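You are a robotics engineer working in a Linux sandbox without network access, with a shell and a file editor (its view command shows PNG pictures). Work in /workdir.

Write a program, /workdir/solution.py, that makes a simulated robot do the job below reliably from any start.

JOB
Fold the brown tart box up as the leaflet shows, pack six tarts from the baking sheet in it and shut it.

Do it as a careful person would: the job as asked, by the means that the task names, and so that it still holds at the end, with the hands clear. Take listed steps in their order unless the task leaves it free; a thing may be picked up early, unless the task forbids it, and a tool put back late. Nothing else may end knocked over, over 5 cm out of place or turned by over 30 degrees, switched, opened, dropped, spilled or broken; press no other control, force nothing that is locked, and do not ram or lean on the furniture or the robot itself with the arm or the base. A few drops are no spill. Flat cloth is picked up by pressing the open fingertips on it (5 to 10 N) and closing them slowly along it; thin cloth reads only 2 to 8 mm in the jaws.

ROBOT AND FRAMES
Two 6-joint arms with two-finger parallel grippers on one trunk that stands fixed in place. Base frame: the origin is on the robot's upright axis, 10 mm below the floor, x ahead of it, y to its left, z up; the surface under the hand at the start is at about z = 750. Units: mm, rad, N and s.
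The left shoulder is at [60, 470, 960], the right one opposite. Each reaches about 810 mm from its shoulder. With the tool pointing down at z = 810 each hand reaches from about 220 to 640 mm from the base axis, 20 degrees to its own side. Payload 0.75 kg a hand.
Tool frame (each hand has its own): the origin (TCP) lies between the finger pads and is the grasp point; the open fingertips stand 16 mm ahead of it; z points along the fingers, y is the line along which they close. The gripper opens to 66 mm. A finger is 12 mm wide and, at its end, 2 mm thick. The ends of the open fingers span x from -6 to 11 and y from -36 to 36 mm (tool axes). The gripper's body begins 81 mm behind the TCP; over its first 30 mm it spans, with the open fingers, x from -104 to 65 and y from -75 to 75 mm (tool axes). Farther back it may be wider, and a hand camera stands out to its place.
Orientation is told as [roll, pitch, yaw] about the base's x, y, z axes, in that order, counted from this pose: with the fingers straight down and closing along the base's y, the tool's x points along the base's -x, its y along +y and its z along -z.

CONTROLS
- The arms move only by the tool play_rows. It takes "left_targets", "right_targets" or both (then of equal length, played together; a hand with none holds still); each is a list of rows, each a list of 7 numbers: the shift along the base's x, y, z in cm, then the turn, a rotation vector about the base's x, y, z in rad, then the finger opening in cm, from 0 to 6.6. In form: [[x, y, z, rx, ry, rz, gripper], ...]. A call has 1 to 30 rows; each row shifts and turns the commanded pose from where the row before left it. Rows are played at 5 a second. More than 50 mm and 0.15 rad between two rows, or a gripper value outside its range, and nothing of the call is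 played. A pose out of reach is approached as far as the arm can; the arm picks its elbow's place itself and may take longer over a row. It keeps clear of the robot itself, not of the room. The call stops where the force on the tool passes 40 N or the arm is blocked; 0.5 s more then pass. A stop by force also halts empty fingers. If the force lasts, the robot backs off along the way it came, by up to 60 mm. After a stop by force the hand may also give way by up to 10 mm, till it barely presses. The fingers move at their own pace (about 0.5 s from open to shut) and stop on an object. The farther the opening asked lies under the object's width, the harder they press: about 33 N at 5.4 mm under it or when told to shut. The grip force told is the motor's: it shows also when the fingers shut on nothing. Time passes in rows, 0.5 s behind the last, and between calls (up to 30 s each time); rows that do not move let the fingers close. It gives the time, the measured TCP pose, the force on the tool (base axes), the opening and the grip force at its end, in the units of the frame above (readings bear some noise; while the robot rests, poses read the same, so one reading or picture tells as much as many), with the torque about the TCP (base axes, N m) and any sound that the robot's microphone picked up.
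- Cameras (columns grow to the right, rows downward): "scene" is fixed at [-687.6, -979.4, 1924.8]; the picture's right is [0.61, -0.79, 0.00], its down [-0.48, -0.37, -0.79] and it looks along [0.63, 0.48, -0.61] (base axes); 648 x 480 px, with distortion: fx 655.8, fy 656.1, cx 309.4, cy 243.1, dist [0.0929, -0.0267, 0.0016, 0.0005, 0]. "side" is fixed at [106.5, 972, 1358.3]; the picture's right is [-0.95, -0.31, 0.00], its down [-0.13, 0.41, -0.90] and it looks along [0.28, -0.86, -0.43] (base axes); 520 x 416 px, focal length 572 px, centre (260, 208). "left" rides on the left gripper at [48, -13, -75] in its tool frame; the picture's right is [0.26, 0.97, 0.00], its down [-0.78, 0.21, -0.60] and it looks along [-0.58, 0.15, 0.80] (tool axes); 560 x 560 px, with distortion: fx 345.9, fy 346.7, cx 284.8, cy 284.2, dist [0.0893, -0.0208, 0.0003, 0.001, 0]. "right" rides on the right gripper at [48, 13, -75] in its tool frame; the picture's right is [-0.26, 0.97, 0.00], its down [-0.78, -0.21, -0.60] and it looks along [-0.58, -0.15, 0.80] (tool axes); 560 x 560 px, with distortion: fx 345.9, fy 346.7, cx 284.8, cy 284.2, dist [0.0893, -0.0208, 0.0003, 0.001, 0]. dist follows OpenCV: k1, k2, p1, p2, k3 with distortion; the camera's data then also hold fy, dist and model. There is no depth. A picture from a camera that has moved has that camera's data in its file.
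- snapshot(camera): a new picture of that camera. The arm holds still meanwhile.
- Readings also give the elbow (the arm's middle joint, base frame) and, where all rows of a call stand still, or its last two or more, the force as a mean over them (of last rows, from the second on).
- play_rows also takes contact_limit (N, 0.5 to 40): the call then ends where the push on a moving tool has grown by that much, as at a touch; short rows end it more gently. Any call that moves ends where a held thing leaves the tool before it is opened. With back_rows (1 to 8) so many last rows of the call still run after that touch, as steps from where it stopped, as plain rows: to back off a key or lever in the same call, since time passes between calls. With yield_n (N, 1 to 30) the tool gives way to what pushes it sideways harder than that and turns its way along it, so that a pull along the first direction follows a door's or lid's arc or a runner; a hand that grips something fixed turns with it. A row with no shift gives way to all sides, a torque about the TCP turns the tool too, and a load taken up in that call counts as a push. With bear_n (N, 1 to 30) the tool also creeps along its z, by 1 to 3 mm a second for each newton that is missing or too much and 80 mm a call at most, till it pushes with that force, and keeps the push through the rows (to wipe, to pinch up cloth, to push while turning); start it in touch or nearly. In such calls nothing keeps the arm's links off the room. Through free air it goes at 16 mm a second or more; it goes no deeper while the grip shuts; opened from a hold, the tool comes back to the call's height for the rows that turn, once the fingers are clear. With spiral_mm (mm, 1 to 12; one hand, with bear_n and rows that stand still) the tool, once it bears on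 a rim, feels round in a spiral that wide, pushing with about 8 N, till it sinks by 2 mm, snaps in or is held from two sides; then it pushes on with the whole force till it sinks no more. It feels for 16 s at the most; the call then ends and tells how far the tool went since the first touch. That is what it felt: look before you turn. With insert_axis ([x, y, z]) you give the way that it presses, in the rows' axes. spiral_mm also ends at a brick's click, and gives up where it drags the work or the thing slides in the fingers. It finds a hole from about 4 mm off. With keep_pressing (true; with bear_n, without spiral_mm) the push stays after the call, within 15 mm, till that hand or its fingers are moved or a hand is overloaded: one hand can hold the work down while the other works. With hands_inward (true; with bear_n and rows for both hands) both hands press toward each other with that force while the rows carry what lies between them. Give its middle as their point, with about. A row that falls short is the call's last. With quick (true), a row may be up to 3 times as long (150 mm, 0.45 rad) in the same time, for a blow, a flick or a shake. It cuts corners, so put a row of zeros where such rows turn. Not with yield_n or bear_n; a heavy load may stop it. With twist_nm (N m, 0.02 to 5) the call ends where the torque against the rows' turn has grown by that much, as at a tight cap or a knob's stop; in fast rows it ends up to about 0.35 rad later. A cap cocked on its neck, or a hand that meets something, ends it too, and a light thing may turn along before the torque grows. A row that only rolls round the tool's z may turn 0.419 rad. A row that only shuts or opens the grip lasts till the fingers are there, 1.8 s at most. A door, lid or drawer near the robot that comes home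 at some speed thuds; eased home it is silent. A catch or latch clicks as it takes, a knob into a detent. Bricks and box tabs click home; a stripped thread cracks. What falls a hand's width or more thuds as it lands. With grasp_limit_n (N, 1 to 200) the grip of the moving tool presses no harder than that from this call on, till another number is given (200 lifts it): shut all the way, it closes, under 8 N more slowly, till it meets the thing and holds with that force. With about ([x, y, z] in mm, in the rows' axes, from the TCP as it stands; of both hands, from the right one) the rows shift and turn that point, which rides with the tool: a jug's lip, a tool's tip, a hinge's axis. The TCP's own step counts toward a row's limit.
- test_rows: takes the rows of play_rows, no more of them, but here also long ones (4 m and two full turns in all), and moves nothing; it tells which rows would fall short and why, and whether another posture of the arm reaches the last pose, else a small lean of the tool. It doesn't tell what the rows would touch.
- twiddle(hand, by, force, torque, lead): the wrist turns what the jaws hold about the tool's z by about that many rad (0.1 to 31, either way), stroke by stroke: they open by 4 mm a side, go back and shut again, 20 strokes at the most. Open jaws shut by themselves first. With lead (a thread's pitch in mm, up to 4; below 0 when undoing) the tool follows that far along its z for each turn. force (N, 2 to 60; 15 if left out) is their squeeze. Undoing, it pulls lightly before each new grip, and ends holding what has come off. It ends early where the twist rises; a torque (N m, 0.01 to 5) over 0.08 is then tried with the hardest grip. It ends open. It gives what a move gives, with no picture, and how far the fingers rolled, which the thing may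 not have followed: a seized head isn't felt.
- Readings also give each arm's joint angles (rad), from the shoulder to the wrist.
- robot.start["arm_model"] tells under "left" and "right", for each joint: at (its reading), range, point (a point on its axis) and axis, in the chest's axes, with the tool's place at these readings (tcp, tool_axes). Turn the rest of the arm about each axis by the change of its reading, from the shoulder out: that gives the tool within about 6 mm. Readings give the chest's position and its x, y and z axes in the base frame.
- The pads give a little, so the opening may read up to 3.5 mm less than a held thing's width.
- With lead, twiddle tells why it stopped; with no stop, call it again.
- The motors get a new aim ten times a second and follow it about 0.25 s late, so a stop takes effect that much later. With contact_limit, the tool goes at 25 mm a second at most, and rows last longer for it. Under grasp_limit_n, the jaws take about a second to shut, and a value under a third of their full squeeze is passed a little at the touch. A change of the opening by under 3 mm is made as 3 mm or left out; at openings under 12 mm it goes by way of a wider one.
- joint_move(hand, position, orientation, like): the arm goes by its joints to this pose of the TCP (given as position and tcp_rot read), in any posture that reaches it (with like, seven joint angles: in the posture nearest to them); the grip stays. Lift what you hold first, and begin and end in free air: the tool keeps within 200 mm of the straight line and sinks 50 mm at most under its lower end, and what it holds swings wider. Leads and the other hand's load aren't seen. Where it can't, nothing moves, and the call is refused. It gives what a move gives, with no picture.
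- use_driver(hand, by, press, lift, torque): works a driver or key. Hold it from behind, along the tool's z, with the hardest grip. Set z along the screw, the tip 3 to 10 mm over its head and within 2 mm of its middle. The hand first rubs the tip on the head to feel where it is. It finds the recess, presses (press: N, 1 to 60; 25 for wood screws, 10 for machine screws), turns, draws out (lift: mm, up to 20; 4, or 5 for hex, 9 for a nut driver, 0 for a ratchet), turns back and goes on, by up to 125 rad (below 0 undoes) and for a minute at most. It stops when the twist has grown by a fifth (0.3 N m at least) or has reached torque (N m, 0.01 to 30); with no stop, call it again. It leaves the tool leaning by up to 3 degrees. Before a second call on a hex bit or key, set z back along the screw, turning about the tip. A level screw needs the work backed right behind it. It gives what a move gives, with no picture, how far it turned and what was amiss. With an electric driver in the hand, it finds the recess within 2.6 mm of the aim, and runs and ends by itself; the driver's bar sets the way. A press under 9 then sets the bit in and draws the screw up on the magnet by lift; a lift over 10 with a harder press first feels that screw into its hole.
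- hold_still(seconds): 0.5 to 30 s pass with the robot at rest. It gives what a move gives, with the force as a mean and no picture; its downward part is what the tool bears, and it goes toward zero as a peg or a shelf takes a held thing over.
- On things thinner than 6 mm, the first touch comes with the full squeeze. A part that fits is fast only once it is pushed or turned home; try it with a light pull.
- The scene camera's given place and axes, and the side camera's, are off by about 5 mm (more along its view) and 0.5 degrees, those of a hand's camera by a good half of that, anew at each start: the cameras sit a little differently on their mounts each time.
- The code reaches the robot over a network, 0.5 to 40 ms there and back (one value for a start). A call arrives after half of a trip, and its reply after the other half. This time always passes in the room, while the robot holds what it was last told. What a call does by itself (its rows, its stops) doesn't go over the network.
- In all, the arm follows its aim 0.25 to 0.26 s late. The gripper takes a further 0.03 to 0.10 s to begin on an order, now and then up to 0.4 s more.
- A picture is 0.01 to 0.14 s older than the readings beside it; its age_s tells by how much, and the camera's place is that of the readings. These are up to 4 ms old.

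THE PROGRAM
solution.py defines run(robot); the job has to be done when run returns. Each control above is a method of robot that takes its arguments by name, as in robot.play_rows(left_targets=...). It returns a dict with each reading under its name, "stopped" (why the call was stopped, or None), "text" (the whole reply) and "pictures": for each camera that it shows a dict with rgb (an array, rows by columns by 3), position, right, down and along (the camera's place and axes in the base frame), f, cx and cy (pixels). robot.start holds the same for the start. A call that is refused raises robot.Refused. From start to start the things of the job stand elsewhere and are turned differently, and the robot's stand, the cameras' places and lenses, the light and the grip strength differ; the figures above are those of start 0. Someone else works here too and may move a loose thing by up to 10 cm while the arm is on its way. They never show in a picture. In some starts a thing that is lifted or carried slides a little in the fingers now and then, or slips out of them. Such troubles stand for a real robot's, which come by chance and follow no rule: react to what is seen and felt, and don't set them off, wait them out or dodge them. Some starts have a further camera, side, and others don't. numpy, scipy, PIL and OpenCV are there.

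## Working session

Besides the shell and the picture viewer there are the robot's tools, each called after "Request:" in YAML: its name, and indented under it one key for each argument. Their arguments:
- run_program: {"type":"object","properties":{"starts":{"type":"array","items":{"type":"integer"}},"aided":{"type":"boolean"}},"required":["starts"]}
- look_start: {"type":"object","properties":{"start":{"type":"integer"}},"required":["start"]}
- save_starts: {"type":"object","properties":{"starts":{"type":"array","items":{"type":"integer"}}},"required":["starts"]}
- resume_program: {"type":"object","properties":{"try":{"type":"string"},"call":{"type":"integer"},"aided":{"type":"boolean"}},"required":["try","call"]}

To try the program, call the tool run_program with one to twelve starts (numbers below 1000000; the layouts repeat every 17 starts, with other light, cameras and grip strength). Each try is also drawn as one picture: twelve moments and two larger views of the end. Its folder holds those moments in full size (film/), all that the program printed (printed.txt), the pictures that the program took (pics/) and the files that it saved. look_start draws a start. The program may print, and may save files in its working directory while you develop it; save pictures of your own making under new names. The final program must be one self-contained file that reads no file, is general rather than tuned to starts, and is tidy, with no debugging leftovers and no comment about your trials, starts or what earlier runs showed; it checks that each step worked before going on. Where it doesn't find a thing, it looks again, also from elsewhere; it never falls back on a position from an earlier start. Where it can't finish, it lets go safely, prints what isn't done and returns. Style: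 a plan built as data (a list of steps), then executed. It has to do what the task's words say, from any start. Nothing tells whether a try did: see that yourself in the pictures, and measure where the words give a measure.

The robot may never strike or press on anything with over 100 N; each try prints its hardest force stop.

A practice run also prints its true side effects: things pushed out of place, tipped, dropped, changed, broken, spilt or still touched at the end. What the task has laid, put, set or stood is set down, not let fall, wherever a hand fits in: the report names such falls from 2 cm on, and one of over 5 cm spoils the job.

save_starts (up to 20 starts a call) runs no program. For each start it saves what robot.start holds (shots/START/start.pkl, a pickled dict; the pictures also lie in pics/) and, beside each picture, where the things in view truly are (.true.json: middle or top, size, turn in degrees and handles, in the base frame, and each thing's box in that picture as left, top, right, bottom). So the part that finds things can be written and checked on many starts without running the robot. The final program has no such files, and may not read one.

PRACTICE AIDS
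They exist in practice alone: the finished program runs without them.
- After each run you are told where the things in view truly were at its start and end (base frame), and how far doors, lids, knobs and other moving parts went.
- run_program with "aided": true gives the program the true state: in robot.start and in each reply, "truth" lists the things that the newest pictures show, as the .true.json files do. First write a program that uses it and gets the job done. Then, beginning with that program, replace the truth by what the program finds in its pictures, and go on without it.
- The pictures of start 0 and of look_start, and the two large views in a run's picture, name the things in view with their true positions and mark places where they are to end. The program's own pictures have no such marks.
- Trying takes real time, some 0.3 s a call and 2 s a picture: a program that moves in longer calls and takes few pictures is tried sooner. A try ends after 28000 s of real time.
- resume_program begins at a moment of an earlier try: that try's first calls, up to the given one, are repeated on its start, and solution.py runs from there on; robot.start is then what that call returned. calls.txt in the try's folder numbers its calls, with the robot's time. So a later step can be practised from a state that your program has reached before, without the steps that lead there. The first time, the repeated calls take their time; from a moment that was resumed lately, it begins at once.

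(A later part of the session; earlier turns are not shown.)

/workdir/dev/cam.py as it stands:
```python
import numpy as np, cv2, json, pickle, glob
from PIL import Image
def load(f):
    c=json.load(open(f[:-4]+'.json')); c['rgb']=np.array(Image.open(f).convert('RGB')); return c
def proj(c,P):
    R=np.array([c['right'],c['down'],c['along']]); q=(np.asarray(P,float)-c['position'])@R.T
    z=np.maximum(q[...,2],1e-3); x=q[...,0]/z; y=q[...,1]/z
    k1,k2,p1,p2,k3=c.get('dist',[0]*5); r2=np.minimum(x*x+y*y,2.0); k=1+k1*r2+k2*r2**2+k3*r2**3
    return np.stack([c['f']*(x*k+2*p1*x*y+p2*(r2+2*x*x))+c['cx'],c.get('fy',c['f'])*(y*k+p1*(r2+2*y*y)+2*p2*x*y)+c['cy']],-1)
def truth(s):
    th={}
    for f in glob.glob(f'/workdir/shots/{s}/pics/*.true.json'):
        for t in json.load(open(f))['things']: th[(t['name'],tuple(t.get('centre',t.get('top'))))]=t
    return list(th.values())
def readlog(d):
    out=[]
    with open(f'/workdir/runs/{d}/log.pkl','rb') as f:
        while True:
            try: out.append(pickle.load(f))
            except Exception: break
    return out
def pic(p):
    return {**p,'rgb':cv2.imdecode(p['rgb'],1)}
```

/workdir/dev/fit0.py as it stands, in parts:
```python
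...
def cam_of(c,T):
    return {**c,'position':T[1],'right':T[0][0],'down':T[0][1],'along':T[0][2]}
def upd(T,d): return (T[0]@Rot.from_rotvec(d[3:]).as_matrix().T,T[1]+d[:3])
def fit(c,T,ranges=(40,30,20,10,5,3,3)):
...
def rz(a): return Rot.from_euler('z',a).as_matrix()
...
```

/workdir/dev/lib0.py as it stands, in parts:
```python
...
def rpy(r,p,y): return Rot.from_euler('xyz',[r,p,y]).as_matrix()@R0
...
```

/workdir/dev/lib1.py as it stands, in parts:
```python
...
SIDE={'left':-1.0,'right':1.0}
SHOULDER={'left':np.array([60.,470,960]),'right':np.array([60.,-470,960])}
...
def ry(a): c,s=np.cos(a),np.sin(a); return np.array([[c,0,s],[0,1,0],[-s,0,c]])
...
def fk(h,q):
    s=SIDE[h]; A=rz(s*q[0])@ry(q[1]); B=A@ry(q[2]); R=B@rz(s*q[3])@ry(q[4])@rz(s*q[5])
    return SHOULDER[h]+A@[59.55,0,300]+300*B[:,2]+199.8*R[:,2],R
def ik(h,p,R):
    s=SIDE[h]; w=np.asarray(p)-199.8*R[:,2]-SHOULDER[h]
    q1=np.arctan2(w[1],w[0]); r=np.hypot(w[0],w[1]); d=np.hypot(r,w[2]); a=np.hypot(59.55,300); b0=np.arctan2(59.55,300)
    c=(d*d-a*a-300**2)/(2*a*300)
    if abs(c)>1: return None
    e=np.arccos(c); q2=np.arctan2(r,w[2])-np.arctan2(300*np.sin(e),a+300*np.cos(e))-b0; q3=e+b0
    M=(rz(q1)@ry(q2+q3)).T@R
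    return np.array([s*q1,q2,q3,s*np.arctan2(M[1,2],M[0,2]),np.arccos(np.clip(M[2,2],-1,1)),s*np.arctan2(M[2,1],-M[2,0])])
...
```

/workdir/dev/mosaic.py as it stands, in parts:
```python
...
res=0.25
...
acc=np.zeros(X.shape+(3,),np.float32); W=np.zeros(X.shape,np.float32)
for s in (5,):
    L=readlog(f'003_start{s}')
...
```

```bash
cd /workdir/dev && cat > half.json <<'E'
[[0,187],[37,187],[39,190],[71,190],[73,187],[101,187],[101,132.7],[104.5,132.7],[104.5,82],[107.5,82],[107.5,136],[145,136],[156.5,116],[156.5,78],[157.8,78],[157.8,-78],[156.5,-78],[156.5,-116],[145,-136],[107.5,-136],[107.5,-82],[104.5,-82],[104.5,-132],[102,-137],[114,-141],[126,-153],[136,-172],[141.6,-187],[141.6,-262],[102,-279],[102,-285.6],[99,-285.6],[89,-328],[0,-328]]
E
cat > ba.py <<'E'
import fit0
from fit0 import *
from scipy.optimize import least_squares
import scipy.sparse as sp
exec(open('lib1.py').read())
POSE={5:([397.96,-130.19],1.93),13:([447.32,-167.33],-5.25),12:([402.94,-91.96],-13.81),7:([359.22,-227.18],6.84)}
slot=[(37,68),(37,72.5),(73,72.5),(73,68)]
V=np.array(half+slot,float); nh=len(half)
try: V=np.load('V.npy')
except Exception: pass
E=[(i,i+1) for i in range(nh-1)]+[(nh+1,nh),(nh+2,nh+1),(nh+3,nh+2),(nh,nh+3)]
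def table(V):
    S=[]
    for a,b in E:
        L=np.linalg.norm(V[b]-V[a]); m=(V[a]+V[b])/2
        if L<4 or (103<abs(m[0])<111 and 80<abs(m[1])<136): continue
        for u in np.linspace(2,L-2,max(1,int(L/3))):
            for sg in (1,-1): S.append((a,b,u/L,sg))
    return np.array(S)
S=table(V); ia=S[:,0].astype(int); ib=S[:,1].astype(int)
def geo(V):
    P=V[ia]*(1-S[:,2:3])+V[ib]*S[:,2:3]; t=V[ib]-V[ia]; t/=np.linalg.norm(t,axis=1)[:,None]; N=np.c_[-t[:,1],t[:,0]]
    P[:,0]*=S[:,3]; N[:,0]*=S[:,3]; return P,N
if __name__=='__main__':
  logs={s:readlog(f'003_start{s}') for s in POSE}
  for rep in range(2):
    fit0.P2,fit0.N2=geo(V); FS=[]
    for s,L in logs.items():
        b=[t for t in L[0][2]['truth'] if t['name']=='brown tart box'][0]
        C=np.array(POSE[s][0]+[b['foot_top_z'][0]]); Y=rz(np.radians(POSE[s][1]-0.13)); res=[]
        for i,(name,kw,o) in enumerate(L):
            if name!='snapshot': last=o; continue
            h=kw['camera']; c=pic(o['pictures'][h])
            T0=(np.array([c['right'],c['down'],c['along']])@Y,(c['position']-C)@Y)
            F=fit(c,T0)
            if F is None: continue
            F.update(i=i,h=h,T0=T0,last=last,c={k:v for k,v in c.items() if k!='rgb'},C=C,Y=Y); res.append(F)
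            F['idx']=np.array([np.argmin(((fit0.P2-p[:2])**2).sum(1)) for p in F['P']])
            if F['n']>140 and F['n']>0.65*F['nall']: FS.append(F)
        pickle.dump(res,open(f'fits{s}.pkl','wb'))
    print(len(FS))
    V0=V.copy()
    for it in range(6):
        nv=V.size+1; A=np.zeros((nv,nv)); g=np.zeros(nv); keep=[]; allr=[]
        if it==0: bias=0
        for F in FS:
            ix=F['idx']
            f=lambda T,dx=0,dy=0:((proj(cam_of(F['c'],T),np.c_[geo(V)[0][ix]+[dx,dy],F['P'][:,2]])-F['tgt'])*F['nrm']).sum(1)+bias
            r0=f(F['T']); J=np.stack([(f(upd(F['T'],np.eye(6)[j]*e))-r0)/e for j,e in enumerate([.01]*3+[1e-5]*3)],1)
            jx=(f(F['T'],.01,0)-r0)/.01*S[ix,3]; jy=(f(F['T'],0,.01)-r0)/.01
            K=np.zeros((len(ix),nv)); k=np.arange(len(ix)); u=S[ix,2]; K[:,-1]=1
            K[k,2*ia[ix]]+=jx*(1-u); K[k,2*ia[ix]+1]+=jy*(1-u); K[k,2*ib[ix]]+=jx*u; K[k,2*ib[ix]+1]+=jy*u
            w=(1/(1+(r0/(1.5 if it<3 else .5))**2))[:,None]; Hi=np.linalg.inv(J.T@(J*w)); B=K.T@(J*w)
            A+=K.T@(K*w)-B@Hi@B.T; g+=K.T@(w[:,0]*r0)-B@Hi@J.T@(w[:,0]*r0); keep.append((Hi,J*w,K,r0)); allr+=list(r0)
        pw=np.full(V.shape,0.05); tg=V0.copy()
        for i,j,v in ((0,0,0),(nh-1,0,0),(13,0,157.8),(14,0,157.8),(nh-1,1,-328),(nh-2,1,-328),(9,1,136),(10,1,136),(17,1,-136),(18,1,-136)): pw[i,j]=1e3; tg[i,j]=v
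        d=-np.linalg.solve(A+np.diag(np.r_[pw.ravel(),1]),g+np.r_[(pw*(V-tg)).ravel(),0]); V=V+d[:-1].reshape(-1,2); bias+=d[-1]
        for F,(Hi,Jw,K,r0) in zip(FS,keep): F['T']=upd(F['T'],-Hi@Jw.T@(r0+K@d))
    print(np.median(np.abs(allr)),bias); print(V.round(1).tolist())
  np.save('V.npy',V); json.dump(V[:nh].tolist(),open('half.json','w'))
E
time python3 ba.py && sed -i 's/for s in (5,)/for s in (5,13,12,7)/; s/F\[.n.\]<90/F["n"]<150 or F["n"]<0.8*F["nall"]/; s/>1.5/>2.5/' mosaic.py && python3 mosaic.py
```

```text
113
0.13486999657348175 -0.5623256666232324
[[-0.0, 186.9], [35.8, 186.9], [38.7, 189.8], [70.1, 190.0], [71.9, 187.1], [101.3, 186.8], [104.0, 130.3], [104.5, 132.7], [104.5, 82.0], [107.5, 136.0], [108.3, 136.1], [145.7, 136.7], [155.1, 117.9], [157.7, 75.8], [157.8, 78.8], [157.4, -81.5], [155.6, -78.8], [155.4, -136.0], [140.8, -136.1], [106.5, -137.9], [107.5, -82.0], [104.5, -82.0], [104.5, -132.0], [101.0, -138.4], [113.3, -142.2], [125.6, -153.2], [136.7, -169.9], [144.6, -186.5], [144.5, -262.1], [102.7, -278.8], [102.3, -285.8], [97.0, -287.0], [85.8, -328.0], [0.0, -328.0], [38.5, 70.8], [41.5, 75.1], [76.5, 75.1], [75.3, 70.8]]
163
0.12126074323254599 -0.7484201233868488
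[[0.0, 187.2], [35.9, 187.2], [39.1, 190.1], [70.7, 190.3], [72.3, 187.4], [101.1, 187.1], [104.4, 129.9], [104.5, 132.7], [104.5, 82.0], [107.5, 136.0], [78.2, 136.1], [145.5, 137.1], [155.7, 116.7], [157.8, 43.9], [157.7, 81.1], [157.3, -80.9], [155.6, -78.9], [154.8, -136.0], [163.8, -136.1], [106.9, -137.5], [107.5, -82.0], [104.5, -82.0], [104.5, -132.0], [100.5, -138.3], [113.1, -142.2], [125.3, -152.9], [136.1, -169.0], [144.8, -186.2], [144.8, -262.2], [102.8, -278.7], [102.5, -285.8], [96.8, -287.2], [85.5, -328.0], [0.0, -328.0], [39.0, 71.5], [42.4, 75.6], [77.1, 75.6], [76.4, 71.5]]
real	0m38.351s
user	0m39.602s
sys	0m1.260s
```

View /workdir/pics/a.jpg

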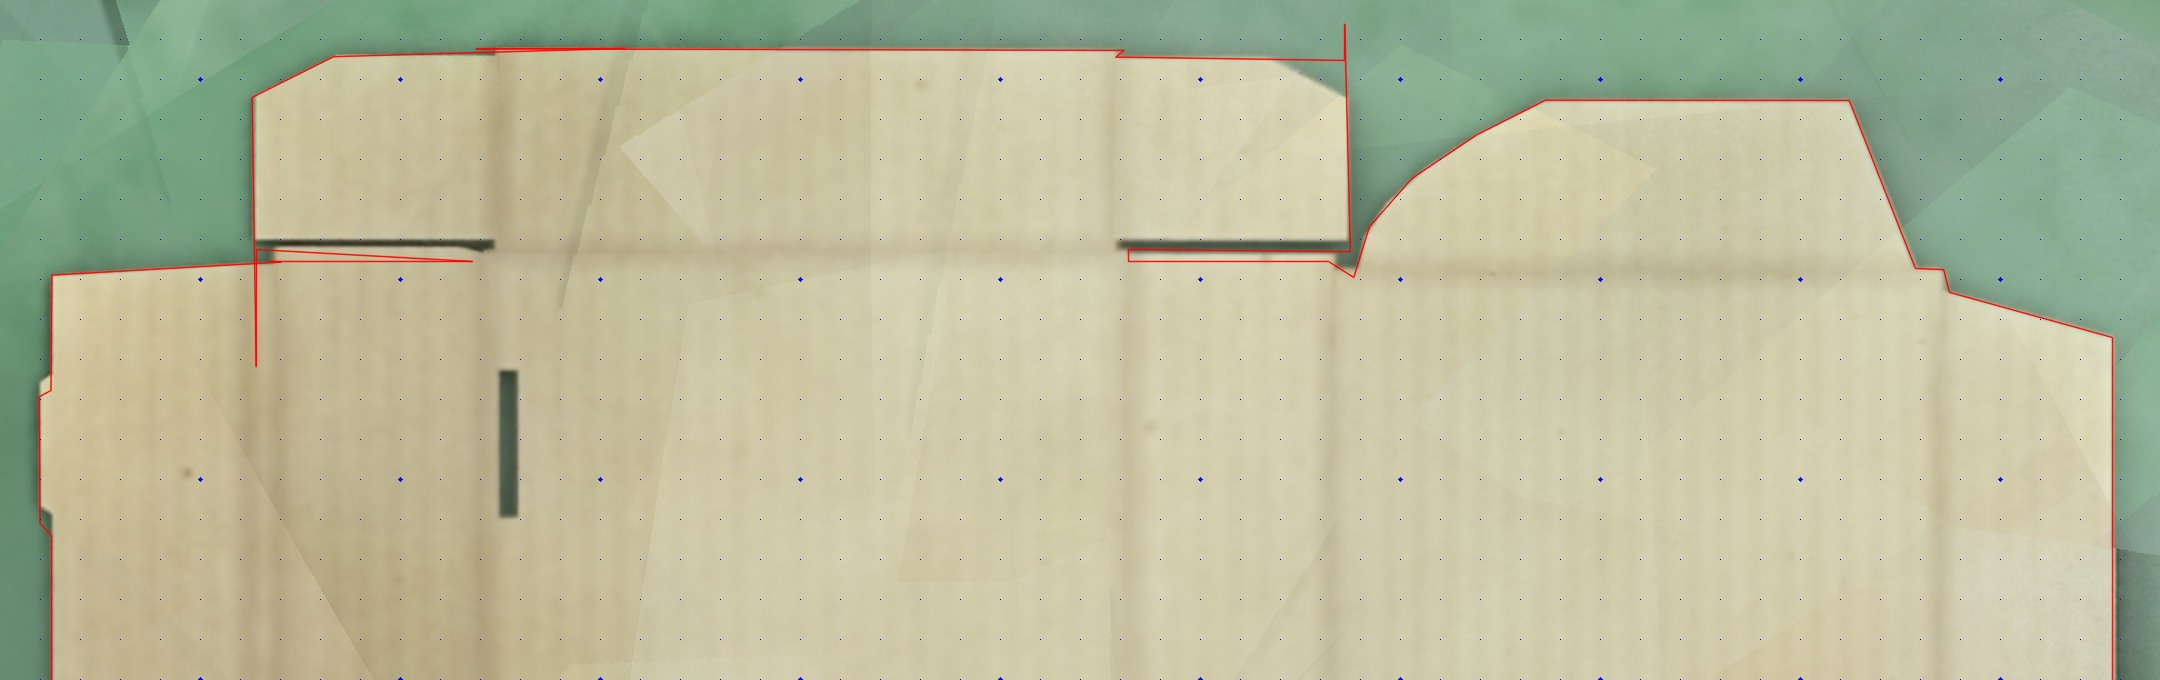

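```bash
cd /workdir/dev && rm V.npy && cat > half.json <<'E'
[[0,187],[41,187],[43,190],[74.5,190],[76.5,187],[101,187],[104,132.7],[108,132.7],[108,78],[109.5,78],[109.5,136],[145.5,136],[155.3,116.5],[156.2,78],[157.8,78],[157.8,-78],[156.2,-78],[155.3,-116.5],[145.5,-136],[109.5,-136],[109.5,-78],[106.5,-78],[106.5,-132.6],[102,-138],[113,-142],[125.3,-153],[136,-169],[144.8,-186],[144.8,-262],[102.6,-278.7],[102.5,-285.6],[97,-285.6],[85.5,-328],[0,-328]]
E
sed -i 's/slot=.*/slot=[(40.5,70.8),(40.5,75),(77,75),(77,70.8)]/; s/(13,0,157.8),(14,0,157.8)/(15,0,157.8),(14,0,157.8),(14,1,78),(15,1,-78),(13,1,78),(16,1,-78),(10,0,109.5),(19,0,109.5),(6,1,132.7),(31,1,-285.6)/; s/(9,1,136),(10,1,136),(17,1,-136),(18,1,-136)/(11,1,136),(10,1,136),(19,1,-136),(18,1,-136)/; s/np.full(V.shape,0.05)/np.full(V.shape,1.0)/' ba.py; python3 ba.py; python3 mosaic.py
```

```text
171
0.12473422079485236 -0.5487022653808531
[[0.0, 186.8], [41.0, 186.8], [43.0, 189.8], [74.5, 189.8], [76.5, 186.8], [101.1, 186.8], [104.2, 132.7], [108.0, 132.7], [108.0, 78.0], [109.5, 78.0], [109.5, 136.1], [145.8, 136.1], [155.8, 116.3], [155.7, 78.0], [157.6, 78.0], [157.5, -78.0], [155.5, -78.0], [155.6, -116.7], [145.8, -136.1], [109.5, -136.1], [109.5, -78.0], [106.5, -78.0], [106.5, -132.6], [101.9, -138.3], [113.2, -141.6], [125.4, -152.5], [136.2, -168.6], [145.0, -186.0], [144.9, -262.0], [102.8, -278.6], [102.6, -285.6], [97.3, -285.6], [85.6, -328.0], [-0.0, -328.0], [40.6, 71.0], [40.6, 75.4], [76.9, 75.4], [76.9, 71.0]]
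176
0.12426031343427779 -0.5450100396256492
[[-0.0, 186.8], [41.0, 186.8], [43.0, 189.8], [74.5, 189.8], [76.5, 186.8], [101.1, 186.8], [104.2, 132.7], [108.0, 132.7], [108.0, 78.0], [109.5, 78.0], [109.5, 136.1], [145.9, 136.1], [155.8, 116.2], [155.6, 78.0], [157.6, 78.0], [157.5, -78.0], [155.5, -78.0], [155.6, -116.7], [145.8, -136.1], [109.5, -136.1], [109.5, -78.0], [106.5, -78.0], [106.5, -132.6], [101.9, -138.3], [112.9, -141.4], [125.2, -152.3], [136.1, -168.3], [145.0, -185.9], [144.9, -262.0], [102.8, -278.6], [102.6, -285.6], [97.3, -285.6], [85.6, -328.0], [-0.0, -328.0], [40.6, 71.0], [40.7, 75.4], [77.0, 75.4], [76.9, 71.0]]
```

View /workdir/pics/a.jpg

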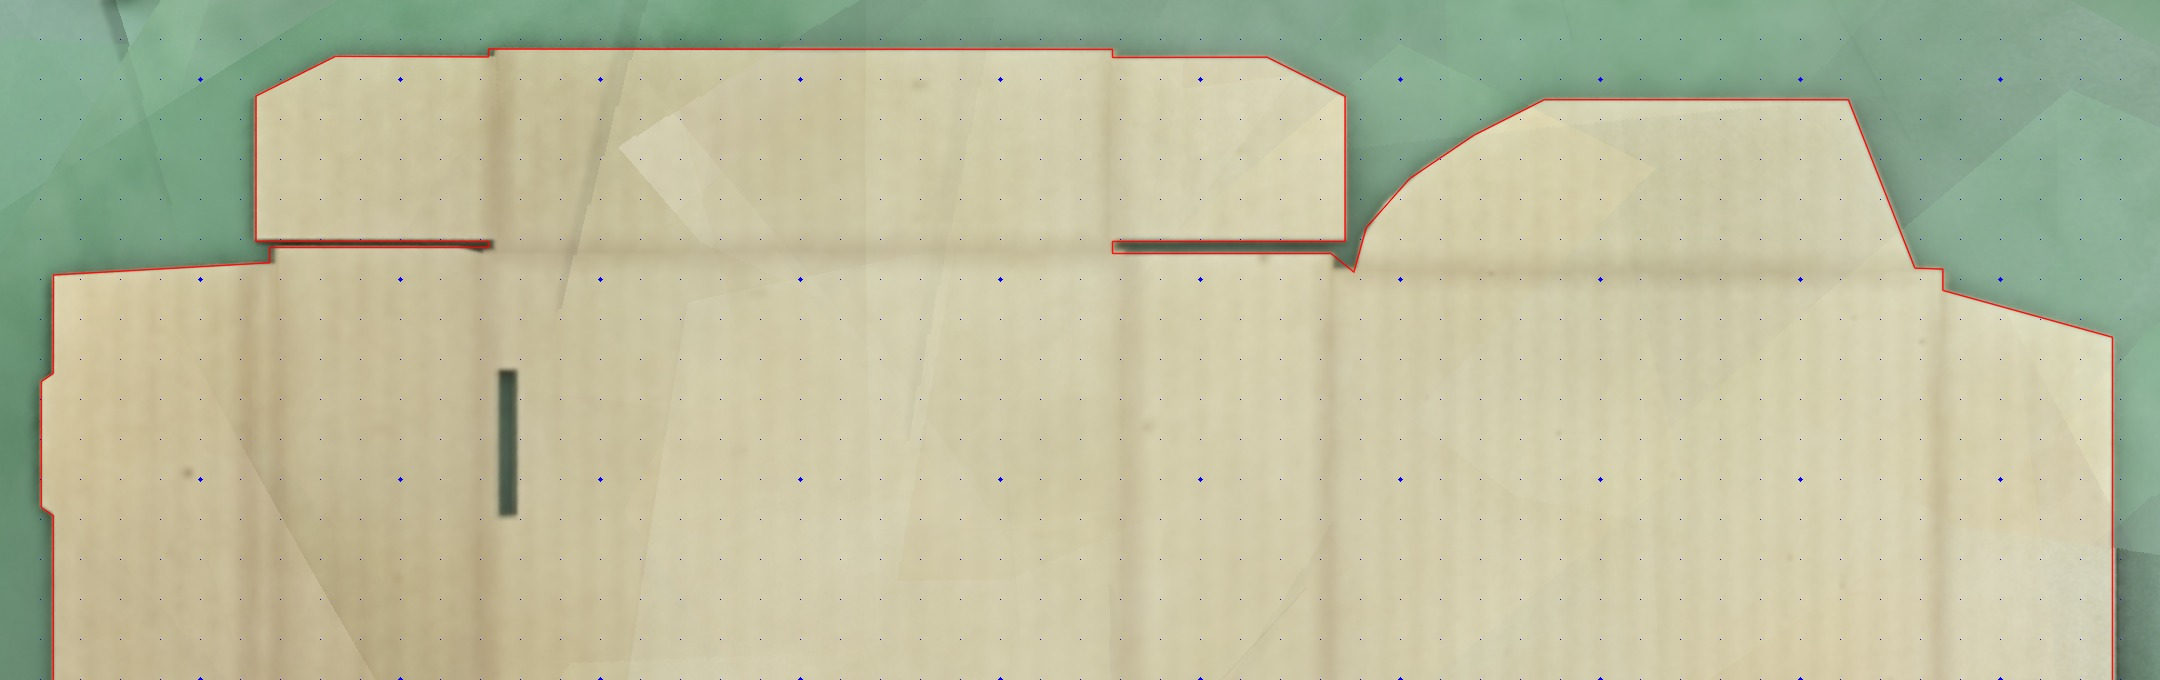

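```bash
cd /workdir/dev && cat > kfit.py <<'E'
from fit0 import *
from scipy.optimize import least_squares
exec(open('lib0.py').read()); exec(open('lib1.py').read())
def frames(h,q):
    s=SIDE[h]; R1=rz(s*q[0]); A=R1@ry(q[1]); B=A@ry(q[2]); C=B@rz(s*q[3]); D=C@ry(q[4]); R=D@rz(s*q[5])
    S=SHOULDER[h]; E=S+A@[59.55,0,300]; W=E+300*B[:,2]
    return np.array([S,S,E,W,W,W]),np.array([s*R1[:,2],R1[:,1],R1[:,1],s*B[:,2],C[:,1],s*R[:,2]]),R
def grav(h,q):
    P,A,R=frames(h,q); S,E,W=P[1:4]
    ms=[(1,0.79,S+(E-S)*0.7),(2,0.32,E+(W-E)*0.35),(3,0.41,E+(W-E)*0.83),(4,0.115,W+R[:,2]*47),(5,0.42+0.17,W+R@[10,0,105])]
    return np.array([sum(np.cross(c-P[j],[0,0,-9.81e-3*m])@A[j] for k,m,c in ms if k>=j) for j in range(6)])
def getq(h,o): return np.array(o[h+'_joint angles'])[[0,1,3,4,5,6]]
if __name__=='__main__':
  for s in (5,13,12,7):
    res=pickle.load(open(f'fits{s}.pkl','rb'))
    for h in ('right','left'):
        D=[]; e=[];mm=[]
        for F in res:
            if F['h']!=h: continue
            o=F['last']; q=getq(h,o); p,R=np.array(o[h+'_position']),rpy(*o[h+'_tcp_rot'])
            e.append(fk(h,q)[0]-p); q=ik(h,p,R); c=F['c']; Rc=np.array([c['right'],c['down'],c['along']]).T
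            mm.append(np.r_[R.T@(c['position']-p),Rot.from_matrix(R.T@Rc).as_rotvec()])
            if F['n']<100 or F['n']<0.75*F['nall']: continue
            Wh=np.linalg.inv(np.linalg.cholesky(F['cov']*1.0+np.diag([.3**2]*3+[.001**2]*3)))
            D.append((q,grav(h,q),F,Wh))
        mm=np.array(mm); m0=mm.mean(0)
        print(s,h,len(D),'fk err',np.mean(e,0),np.std(e,0),'mount',m0,mm.std(0))
        def pred(x,q,g,F):
            p,R=fk(h,q+x[:6]+x[6:12]*g+x[12:18]*np.tanh(g/0.03))
            p=p+x[24:27]
            return p+R@(m0[:3]+x[18:21]),R@Rot.from_rotvec(x[21:24]).as_matrix()@Rot.from_rotvec(m0[3:]).as_matrix()
        def err(x):
            out=[]
            for q,g,F,Wh in D:
                p,R=pred(x,q,g,F); p=(p-F['C'])@F['Y']; R=F['Y'].T@R
                out.append(np.r_[p-F['T'][1],Rot.from_matrix(R@F['T'][0]).as_rotvec()])
            return np.array(out)
        for name,sg in (('off',[.05]*6+[1e-9]*12+[3]*3+[.005]*3+[.5]*3),('grav',[.05]*6+[.05]*6+[1e-9]*6+[3]*3+[.005]*3+[.5]*3),('lash',[.05]*6+[.05]*6+[.03]*6+[3]*3+[.005]*3+[.5]*3),('base',[.05]*6+[.05]*6+[.03]*6+[3]*3+[.05]*3+[10]*3)):
            sg=np.array(sg)
            r=least_squares(lambda z:np.r_[np.concatenate([d[3]@e for d,e in zip(D,err(z*sg))]),z],np.zeros(27),loss='soft_l1',f_scale=2)
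            x=r.x*sg
            print('  ',name,'rms',np.sqrt(np.mean(r.fun[:-27]**2)).round(2),'off',np.degrees(x[:6]),'c',np.degrees(x[7:12]),'b',np.degrees(x[13:18]),'m',x[18:21],np.degrees(x[21:24]),'B',x[24:])
E
python3 kfit.py
```

```text
5 right 36 fk err [-0.03  0.   -0.14] [0.31 0.28 0.34] mount [ 47.63  13.06 -75.11  -0.45  -0.58   1.76] [0.15 0.16 0.17 0.   0.   0.  ]
   off rms 1.87 off [ 0.93  0.13  0.02 -3.13  0.11  2.24] c [-0. -0.  0. -0. -0.] b [-0. -0.  0. -0.  0.] m [2.35 2.55 3.29] [-0.09 -0.1   0.01] B [ 0.79  2.54 -0.53]
   grav rms 1.73 off [ 0.94 -0.39  0.17 -3.12  0.06  2.25] c [0.04 0.04 0.37 0.26 0.39] b [ 0. -0. -0. -0. -0.] m [2.19 2.48 3.54] [-0.11 -0.03  0.01] B [ 1.66  2.96 -0.49]
   lash rms 1.73 off [ 0.94 -0.28  0.13 -3.12  0.06  2.25] c [ 0.04  0.04  0.36  0.25 -0.12] b [-0.1   0.05  0.    0.    0.02] m [2.19 2.48 3.53] [-0.1  -0.03  0.01] B [ 1.66  2.96 -0.5 ]
   base rms 1.71 off [ 0.94 -0.47  0.26 -3.11  0.1   1.92] c [ 0.06  0.01  0.26  0.24 -0.12] b [-0.17  0.09  0.   -0.01  0.04] m [2.1  2.74 2.64] [-0.11 -0.04  0.34] B [ 2.21  3.26 -1.94]
5 left 18 fk err [-0.18 -0.01 -0.11] [0.34 0.25 0.31] mount [ 47.79 -13.79 -75.47  -0.54  -0.42   1.26] [0.13 0.19 0.13 0.   0.   0.  ]
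   off rms 1.53 off [ 0.29  0.21  0.27 -1.89  0.76  2.42] c [-0.  0. -0.  0. -0.] b [-0. -0.  0. -0.  0.] m [-4.71  0.51  7.02] [-0.29  0.04 -0.02] B [ 3.   -4.3   1.38]
   grav rms 1.5 off [ 0.23 -0.03  1.   -1.89  0.85  2.35] c [ 0.03 -0.24 -0.11  0.35 -0.28] b [-0.  0.  0. -0. -0.] m [-4.54  0.43  6.81] [-0.32  0.01 -0.02] B [ 2.69 -4.73  0.81]
   lash rms 1.5 off [ 0.22 -0.03  0.74 -1.88  0.86  2.34] c [ 0.03 -0.24 -0.11  0.17 -0.18] b [-0.01  0.27 -0.    0.03 -0.01] m [-4.53  0.42  6.83] [-0.32  0.01 -0.02] B [ 2.66 -4.77  0.8 ]
   base rms 1.47 off [ 0.26 -0.13  0.8  -1.86  0.79  1.6 ] c [ 0.04 -0.2   0.01  0.08 -0.11] b [-0.05  0.29 -0.01  0.03  0.05] m [-4.58  0.05  7.05] [-0.29  0.   -0.79] B [ 3.59 -5.22  1.37]
13 right 34 fk err [0.02 0.08 0.02] [0.24 0.25 0.29] mount [ 47.65  13.03 -75.12  -0.45  -0.58   1.76] [0.15 0.17 0.18 0.   0.   0.  ]
   off rms 1.86 off [-0.99 -0.26  0.01  3.25 -0.72  1.28] c [-0. -0. -0. -0.  0.] b [-0.  0.  0.  0.  0.] m [ 0.38 -2.21 -2.78] [-0.27 -0.3   0.03] B [-2.76 -1.81 -2.35]
   grav rms 1.74 off [-0.97 -0.69  0.44  3.25 -0.69  1.29] c [ 0.04 -0.09 -0.32 -0.32  1.98] b [-0. -0. -0. -0. -0.] m [ 0.55 -2.15 -4.33] [-0.28 -0.36  0.03] B [-1.99 -1.69 -4.8 ]
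   lash rms 1.73 off [-0.96 -0.51  0.31  3.24 -0.7   1.31] c [ 0.04 -0.08 -0.43 -0.46 -0.38] b [-0.18  0.11  0.03  0.03  0.09] m [ 0.57 -2.15 -4.35] [-0.28 -0.36  0.03] B [-2.02 -1.76 -4.85]
   base rms 1.71 off [-0.95 -0.56  0.33  3.24 -0.65  0.16] c [ 0.04 -0.1  -0.56 -0.56 -0.35] b [-0.2   0.12  0.03  0.03  0.11] m [ 0.48 -1.21 -4.86] [-0.28 -0.39  1.18] B [-2.05 -1.8  -5.95]
13 left 20 fk err [-0.04 -0.05  0.06] [0.36 0.28 0.4 ] mount [ 47.78 -13.82 -75.42  -0.54  -0.42   1.26] [0.16 0.19 0.18 0.   0.   0.  ]
   off rms 1.29 off [ 0.66  0.29 -0.45 -1.45 -0.34 -0.29] c [-0.  0. -0.  0. -0.] b [ 0. -0.  0.  0.  0.] m [ 2.4   1.36 -0.86] [ 0.54 -0.12 -0.01] B [-1.23 -1.63 -0.46]
   grav rms 1.24 off [ 0.64  0.41 -0.83 -1.43 -0.35 -0.31] c [-0.03  0.15  0.31 -0.05 -1.57] b [ 0.  0.  0.  0. -0.] m [ 2.23  1.35 -0.31] [ 0.53 -0.08 -0.01] B [-1.38 -1.92 -0.24]
   lash rms 1.23 off [ 0.63  0.3  -0.61 -1.43 -0.35 -0.32] c [-0.03  0.14  0.28  0.04 -0.23] b [ 0.11 -0.22  0.01 -0.02 -0.07] m [ 2.21  1.36 -0.29] [ 0.52 -0.08 -0.01] B [-1.46 -1.95 -0.23]
   base rms 1.14 off [ 0.42 -0.08 -0.35 -1.46 -0.27 -0.9 ] c [-0.01  0.13  0.21 -0.09 -0.2 ] b [-0.03 -0.13  0.03 -0.02 -0.1 ] m [ 1.96  1.19 -1.39] [ 0.51 -0.04 -0.41] B [-2.72 -4.56 -2.92]
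12 right 32 fk err [-0.01 -0.1  -0.08] [0.31 0.23 0.33] mount [ 47.7   13.03 -75.12  -0.45  -0.58   1.76] [0.16 0.17 0.14 0.   0.   0.  ]
   off rms 1.79 off [ 0.37 -0.28  0.35 -0.71 -1.09 -0.73] c [ 0. -0.  0. -0. -0.] b [-0.  0. -0.  0. -0.] m [-3.64 -0.69  1.42] [-0.   -0.16 -0.01] B [-1.43 -0.18 -1.29]
   grav rms 1.76 off [ 0.35 -0.12 -0.15 -0.7  -1.1  -0.75] c [-0.02  0.15  0.11 -0.14 -2.93] b [ 0.  0.  0. -0. -0.] m [-3.62 -0.77  1.95] [ 0.   -0.16 -0.01] B [-1.59 -0.29 -0.69]
   lash rms 1.76 off [ 0.36 -0.1  -0.1  -0.7  -1.1  -0.74] c [-0.02  0.14  0.18 -0.16 -0.89] b [-0.04 -0.04 -0.01  0.01 -0.09] m [-3.65 -0.76  2.02] [ 0.   -0.15 -0.01] B [-1.58 -0.29 -0.68]
   base rms 1.72 off [ 0.32 -0.08 -0.14 -0.72 -1.   -0.43] c [-0.02  0.11 -0.09 -0.37 -0.91] b [-0.03 -0.05 -0.01  0.01 -0.07] m [-3.5  -0.95  0.74] [ 0.01 -0.18 -0.35] B [-2.26 -0.29 -2.49]
12 left 16 fk err [ 0.02  0.11 -0.01] [0.32 0.23 0.39] mount [ 47.81 -13.82 -75.47  -0.54  -0.42   1.26] [0.17 0.15 0.11 0.   0.   0.  ]
   off rms 1.25 off [ 0.55  0.18  0.1  -2.03 -0.84 -0.4 ] c [-0.  0. -0. -0.  0.] b [ 0.  0. -0. -0.  0.] m [ 3.15  0.98 -4.28] [-0.34  0.12 -0.01] B [-2.12 -3.6   0.41]
   grav rms 1.17 off [ 0.57 -0.16 -0.5  -2.06 -0.87 -0.39] c [ 0.02  0.23  0.04  0.07 -1.49] b [-0. -0.  0.  0. -0.] m [ 3.11  1.16 -3.95] [-0.29  0.14 -0.01] B [-1.78 -3.93  0.31]
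   lash rms 1.16 off [ 0.61 -0.12 -0.49 -2.07 -0.87 -0.35] c [ 0.02  0.28  0.45  0.22 -0.36] b [-0.04 -0.18 -0.09 -0.03 -0.06] m [ 3.05  1.2  -3.77] [-0.27  0.13 -0.01] B [-1.57 -3.72  0.3 ]
   base rms 1.08 off [ 0.32  0.02 -0.5  -2.07 -0.87 -1.04] c [ 0.02  0.25  0.59  0.18 -0.33] b [ 0.01 -0.18 -0.05 -0.02 -0.07] m [ 3.13  1.1  -3.06] [-0.29  0.13 -0.42] B [-4.15 -5.23  1.82]
7 right 34 fk err [-0.08  0.04 -0.07] [0.25 0.25 0.28] mount [ 47.63  13.05 -75.13  -0.45  -0.58   1.76] [0.14 0.17 0.14 0.   0.   0.  ]
   off rms 1.75 off [ 0.25 -0.46  0.54 -0.57 -0.77 -2.11] c [ 0.  0. -0. -0. -0.] b [-0. -0.  0. -0. -0.] m [ 0.93  1.1  -3.73] [-0.   -0.05 -0.03] B [-0.64  0.25 -1.1 ]
   grav rms 1.71 off [ 0.26 -0.66  0.6  -0.56 -0.78 -2.09] c [ 0.02  0.01  0.26 -0.02 -1.97] b [-0.  0. -0.  0.  0.] m [ 0.92  1.09 -3.68] [-0.01 -0.02 -0.03] B [-0.21  0.33 -1.12]
   lash rms 1.71 off [ 0.25 -0.48  0.42 -0.56 -0.79 -2.09] c [ 0.02  0.02  0.24  0.09 -0.93] b [-0.17  0.15  0.01 -0.03 -0.04] m [ 0.94  1.08 -3.7 ] [-0.01 -0.02 -0.03] B [-0.22  0.35 -1.16]
   base rms 1.68 off [ 0.23 -0.62  0.48 -0.57 -0.73 -1.15] c [ 0.03  0.01  0.07 -0.02 -0.66] b [-0.22  0.17  0.01 -0.04 -0.04] m [ 1.25  0.16 -4.76] [-0.02 -0.04 -1.  ] B [-0.12  0.6  -2.88]
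7 left 20 fk err [-0.01 -0.02 -0.04] [0.33 0.22 0.36] mount [ 47.82 -13.84 -75.49  -0.54  -0.42   1.26] [0.16 0.17 0.11 0.   0.   0.  ]
   off rms 1.47 off [ 1.05  0.73 -0.37 -3.77 -0.98 -1.16] c [ 0.  0. -0. -0. -0.] b [ 0.  0. -0. -0.  0.] m [-1.27 -1.84  3.47] [ 0.03 -0.22  0.03] B [-4.78 -5.08  0.73]
   grav rms 1.44 off [ 1.06  0.56 -0.37 -3.77 -1.   -1.15] c [ 0.01  0.02  0.04  0.04 -2.54] b [-0.  0.  0.  0.  0.] m [-1.36 -1.81  3.73] [ 0.04 -0.21  0.03] B [-4.63 -5.11  0.69]
   lash rms 1.43 off [ 1.05  0.42 -0.3  -3.77 -0.99 -1.16] c [0.01 0.03 0.08 0.2  0.29] b [ 0.15 -0.11 -0.02 -0.04 -0.12] m [-1.42 -1.79  3.74] [ 0.04 -0.22  0.03] B [-4.69 -5.05  0.71]
   base rms 1.35 off [ 0.81  0.58 -0.07 -3.73 -0.99 -0.27] c [ 0.   -0.09  0.18  0.26  0.09] b [ 0.21 -0.02 -0.03 -0.05 -0.1 ] m [-1.05 -0.84  3.84] [-0.03 -0.25  1.16] B [-7.06 -6.12  1.52]
```

```bash
cd /workdir/dev && cat > kfit2.py <<'E'
from kfit import *
def cmds(L):
    o=L[0][2]; c={h:[np.array(o[h+'_position']),rpy(*o[h+'_tcp_rot'])] for h in SIDE}; out=[]
    for n,kw,o in L:
        for h in SIDE:
            for r in kw.get(h+'_targets',[]): c[h]=[c[h][0]+10*np.array(r[:3]),Rot.from_rotvec(r[3:6]).as_matrix()@c[h][1],c[h][0],c[h][1]] if any(r[:6]) else c[h]
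        out.append(dict(c))
    return out
if __name__=='__main__':
  G=dict(off=(6,.05),c=(6,.02),b=(6,.02),m=(3,3),mr=(3,.005),B=(3,5),dirb=(6,.02),gain=(6,.03),yaw=(3,.01),link=(6,3),cyc=(12,.02))
  ix={};n=0
  for k,(m,s) in G.items(): ix[k]=slice(n,n+m); n+=m
  for s in (5,13,12,7):
    res=pickle.load(open(f'fits{s}.pkl','rb')); CM=cmds(readlog(f'003_start{s}'))
    for h in ('right',):
        D=[];mm=[]
        for F in res:
            if F['h']!=h: continue
            o=F['last']; p,R=np.array(o[h+'_position']),rpy(*o[h+'_tcp_rot']); c=F['c']; Rc=np.array([c['right'],c['down'],c['along']]).T
            mm.append(np.r_[R.T@(c['position']-p),Rot.from_matrix(R.T@Rc).as_rotvec()])
        m0=np.mean(mm,0); Rm=Rot.from_rotvec(m0[3:]).as_matrix()
        for F in res:
            if F['h']!=h or F['n']<100 or F['n']<0.75*F['nall']: continue
            c=F['c']; R=np.array([c['right'],c['down'],c['along']]).T@Rm.T; q=ik(h,c['position']-R@m0[:3],R)
            cm=CM[F['i']][h]; dq=ik(h,*cm[:2])-ik(h,*cm[2:])
            Wh=np.linalg.inv(np.linalg.cholesky(F['cov']*1.0+np.diag([.2**2]*3+[.0005**2]*3)))
            D.append((q,grav(h,q),F,Wh,np.tanh(dq/0.003)))
        def err(x):
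            out=[];spot=[]
            for q,g,F,Wh,dr in D:
                qq=q+x[ix['off']]+x[ix['c']]*g+x[ix['b']]*np.tanh(g/0.03)+x[ix['dirb']]*dr+x[ix['gain']]*q+x[ix['cyc']][:6]*np.sin(q)+x[ix['cyc']][6:]*np.cos(q)
                p,R=fk(h,qq); l=x[ix['link']]; A=rz(qq[0])@ry(qq[1]); p=p+A@l[:3]+A@ry(qq[2])@l[3:]
                Q=Rot.from_rotvec(x[ix['yaw']]).as_matrix(); p=Q@(p-F['C'])+x[ix['B']]; R=Q@R
                p,R=p+R@(m0[:3]+x[ix['m']]),R@Rot.from_rotvec(x[ix['mr']]).as_matrix()@Rm
                p=p@F['Y']; R=F['Y'].T@R
                out.append(np.r_[p-F['T'][1],Rot.from_matrix(R@F['T'][0]).as_rotvec()])
                P=F['P'].mean(0); spot.append(p+R@F['T'][0]@(P-F['T'][1])-P)
            return np.array(out),np.array(spot)
        f=lambda x:np.concatenate([d[3]@e for d,e in zip(D,err(x)[0])])
        x0=np.zeros(n)
        for extra in ([],[],['B'],['B','yaw'],['c'],['b'],['dirb'],['gain'],['link'],['cyc'],['B','yaw','c','dirb'],['B','yaw','c','b','gain','link','cyc']):
            sg=np.full(n,1e-9)
            for k in ['off','m','mr']+extra: sg[ix[k]]=G[k][1]
            if not extra: f0=f(x0); J=np.stack([(f(x0+np.eye(n)[j]*1e-5)-f0)/1e-5 for j in range(n)],1); xl=x0.copy()
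            x=np.linalg.solve(J.T@J+np.diag(sg**-2),J.T@(J@xl-f0))
            if not extra: x0=x
            print(s,extra,np.sqrt(np.mean(f(x)**2)).round(2),'spot',err(x)[1].std(0),*[(x[ix[k]]*(1 if G[k][1]>1 else 57.3)) for k in extra][:4])
E
python3 kfit2.py
```

```text
5 [] 2.92 spot [0.85 1.4  0.97]
5 [] 2.76 spot [0.87 1.29 0.94]
5 ['B'] 2.31 spot [0.67 0.98 0.86] [ 1.34  2.31 -1.17]
5 ['B', 'yaw'] 2.11 spot [0.66 0.92 0.8 ] [ 1.83  2.27 -1.96] [-0.17 -0.25  0.  ]
5 ['c'] 2.74 spot [0.84 1.31 0.94] [ 0.    0.   -0.05 -0.03  0.12  2.3 ]
5 ['b'] 2.74 spot [0.85 1.27 0.96] [ 0.    0.02 -0.02 -0.    0.03  0.1 ]
5 ['dirb'] 2.61 spot [0.86 1.15 0.93] [-0.07 -0.01  0.01 -0.01 -0.02  0.01]
5 ['gain'] 2.44 spot [0.81 0.86 0.91] [-0.35 -0.1  -0.07  0.1  -0.06  0.03]
5 ['link'] 2.47 spot [0.8  1.17 0.9 ] [0.21 1.61 0.66 0.88 1.61 0.2 ]
5 ['cyc'] 2.42 spot [0.84 0.82 0.89] [-0.25 -0.1  -0.21  0.07  0.32 -0.01  0.34  0.11  0.1  -0.11  0.21 -0.06]
5 ['B', 'yaw', 'c', 'dirb'] 1.91 spot [0.69 0.74 0.74] [ 2.39  2.59 -2.39] [-0.16 -0.21  0.02] [ 0.    0.05 -0.05  0.19  0.26  0.51] [-0.03 -0.01 -0.   -0.01 -0.    0.  ]
5 ['B', 'yaw', 'c', 'b', 'gain', 'link', 'cyc'] 1.79 spot [0.78 0.6  0.68] [ 2.83  2.99 -7.04] [-0.29 -0.04  0.01] [ 0.   -0.   -0.03 -0.01 -0.2   0.16] [ 0.   -0.05  0.12 -0.01  0.03  0.09]
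13 [] 3.5 spot [0.78 1.07 1.14]
13 [] 3.45 spot [0.73 1.05 1.15]
13 ['B'] 2.33 spot [0.5  0.97 0.96] [-3.15 -1.75 -2.81]
13 ['B', 'yaw'] 1.99 spot [0.51 0.89 0.82] [-2.34 -1.65  0.62] [ 0.32 -0.21 -0.05]
13 ['c'] 3.11 spot [0.68 0.95 1.09] [ 0.    0.07  0.04  0.55 -0.02 -1.11]
13 ['b'] 3.32 spot [0.73 0.97 1.13] [ 0.   -0.01  0.05  0.04 -0.08  0.07]
13 ['dirb'] 3.34 spot [0.75 1.02 1.14] [-0.02  0.01 -0.04 -0.06  0.   -0.02]
13 ['gain'] 2.94 spot [0.56 0.94 1.  ] [ 0.2   0.31 -0.06 -0.3  -0.01 -0.04]
13 ['link'] 2.61 spot [0.95 0.76 1.1 ] [-0.62 -0.25 -3.26  2.2  -0.25 -1.89]
13 ['cyc'] 2.89 spot [0.6  0.88 0.99] [ 0.33  0.35 -0.13 -0.3   0.07 -0.03  0.22 -0.    0.07  0.22  0.07  0.13]
13 ['B', 'yaw', 'c', 'dirb'] 1.9 spot [0.54 0.79 0.8 ] [-2.04 -1.53 -1.53] [ 0.26 -0.14 -0.04] [ 0.    0.03 -0.03 -0.1  -0.13  1.55] [-0.03 -0.02 -0.   -0.02  0.02 -0.01]
13 ['B', 'yaw', 'c', 'b', 'gain', 'link', 'cyc'] 1.76 spot [0.5  0.67 0.73] [-1.41 -1.54 -5.5 ] [ 0.29 -0.03 -0.02] [ 0.    0.24 -0.35 -0.66 -0.16 -0.12] [ 0.   -0.04 -0.    0.01 -0.02  0.1 ]
12 [] 2.31 spot [0.82 1.02 0.86]
12 [] 2.31 spot [0.81 1.03 0.87]
12 ['B'] 2.05 spot [0.84 0.86 0.91] [-2.19 -0.22 -2.59]
12 ['B', 'yaw'] 1.98 spot [0.83 0.79 0.95] [-1.21 -0.25  0.11] [ 0.16 -0.32 -0.07]
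12 ['c'] 2.19 spot [0.81 0.91 0.9 ] [ 0.    0.01  0.11  0.41  0.14 -1.99]
12 ['b'] 2.28 spot [0.81 1.   0.89] [ 0.   -0.05  0.09  0.04  0.04 -0.03]
12 ['dirb'] 2.22 spot [0.8  1.   0.86] [ 0.02 -0.02 -0.03 -0.02  0.02 -0.02]
12 ['gain'] 2.06 spot [0.82 0.83 0.92] [ 0.08 -0.22 -0.32 -0.17 -0.19 -0.04]
12 ['link'] 1.9 spot [0.84 0.71 0.92] [-0.52  0.53 -2.15  0.21  0.53 -0.92]
12 ['cyc'] 2.03 spot [0.78 0.83 0.92] [-0.34 -0.08 -0.2  -0.18 -0.15 -0.06 -0.5   0.4   0.33  0.12  0.18  0.02]
12 ['B', 'yaw', 'c', 'dirb'] 1.91 spot [0.83 0.8  0.94] [-1.21 -0.2   2.45] [ 0.26 -0.4  -0.07] [ 0.   -0.03  0.06  0.08  0.02 -1.77] [ 0.02 -0.01 -0.01 -0.02  0.02 -0.01]
12 ['B', 'yaw', 'c', 'b', 'gain', 'link', 'cyc'] 1.65 spot [0.78 0.7  0.94] [ 0.09  1.07 -0.09] [ 0.    0.03 -0.06] [ 0.   -0.25  0.34 -0.   -0.31 -0.3 ] [ 0.    0.06 -0.15 -0.    0.03 -0.03]
7 [] 2.16 spot [0.74 0.99 0.68]
7 [] 2.15 spot [0.75 0.98 0.68]
7 ['B'] 2.04 spot [0.75 0.92 0.71] [-0.54  0.29 -1.99]
7 ['B', 'yaw'] 1.98 spot [0.72 0.91 0.68] [-0.51  0.15 -1.61] [ 0.08  0.12 -0.03]
7 ['c'] 2.04 spot [0.74 0.88 0.69] [ 0.    0.02  0.02  0.44  0.19 -1.42]
7 ['b'] 2.1 spot [0.73 0.94 0.68] [ 0.   -0.06  0.08  0.06 -0.   -0.05]
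7 ['dirb'] 2.11 spot [0.78 0.93 0.69] [-0.02  0.01 -0.01 -0.03 -0.01 -0.02]
7 ['gain'] 2.02 spot [0.76 0.83 0.69] [-0.07 -0.08 -0.17 -0.21 -0.15 -0.02]
7 ['link'] 2.02 spot [0.78 0.86 0.7 ] [-0.41 -0.19 -1.38  1.12 -0.19 -0.39]
7 ['cyc'] 1.97 spot [0.75 0.81 0.7 ] [-0.   -0.04 -0.03 -0.2  -0.01 -0.06  0.32  0.08  0.17  0.2   0.14  0.03]
7 ['B', 'yaw', 'c', 'dirb'] 1.79 spot [0.78 0.75 0.71] [ 0.06  0.72 -6.16] [-0.01  0.32 -0.04] [ 0.    0.09 -0.06 -0.18 -0.1   0.43] [-0.01 -0.02 -0.01 -0.   -0.01 -0.01]
7 ['B', 'yaw', 'c', 'b', 'gain', 'link', 'cyc'] 1.67 spot [0.78 0.68 0.7 ] [ 0.59  0.89 -7.65] [-0.03  0.4  -0.03] [ 0.    0.01 -0.06 -0.56 -0.14  0.07] [ 0.   -0.15  0.1   0.01 -0.01  0.05]
```

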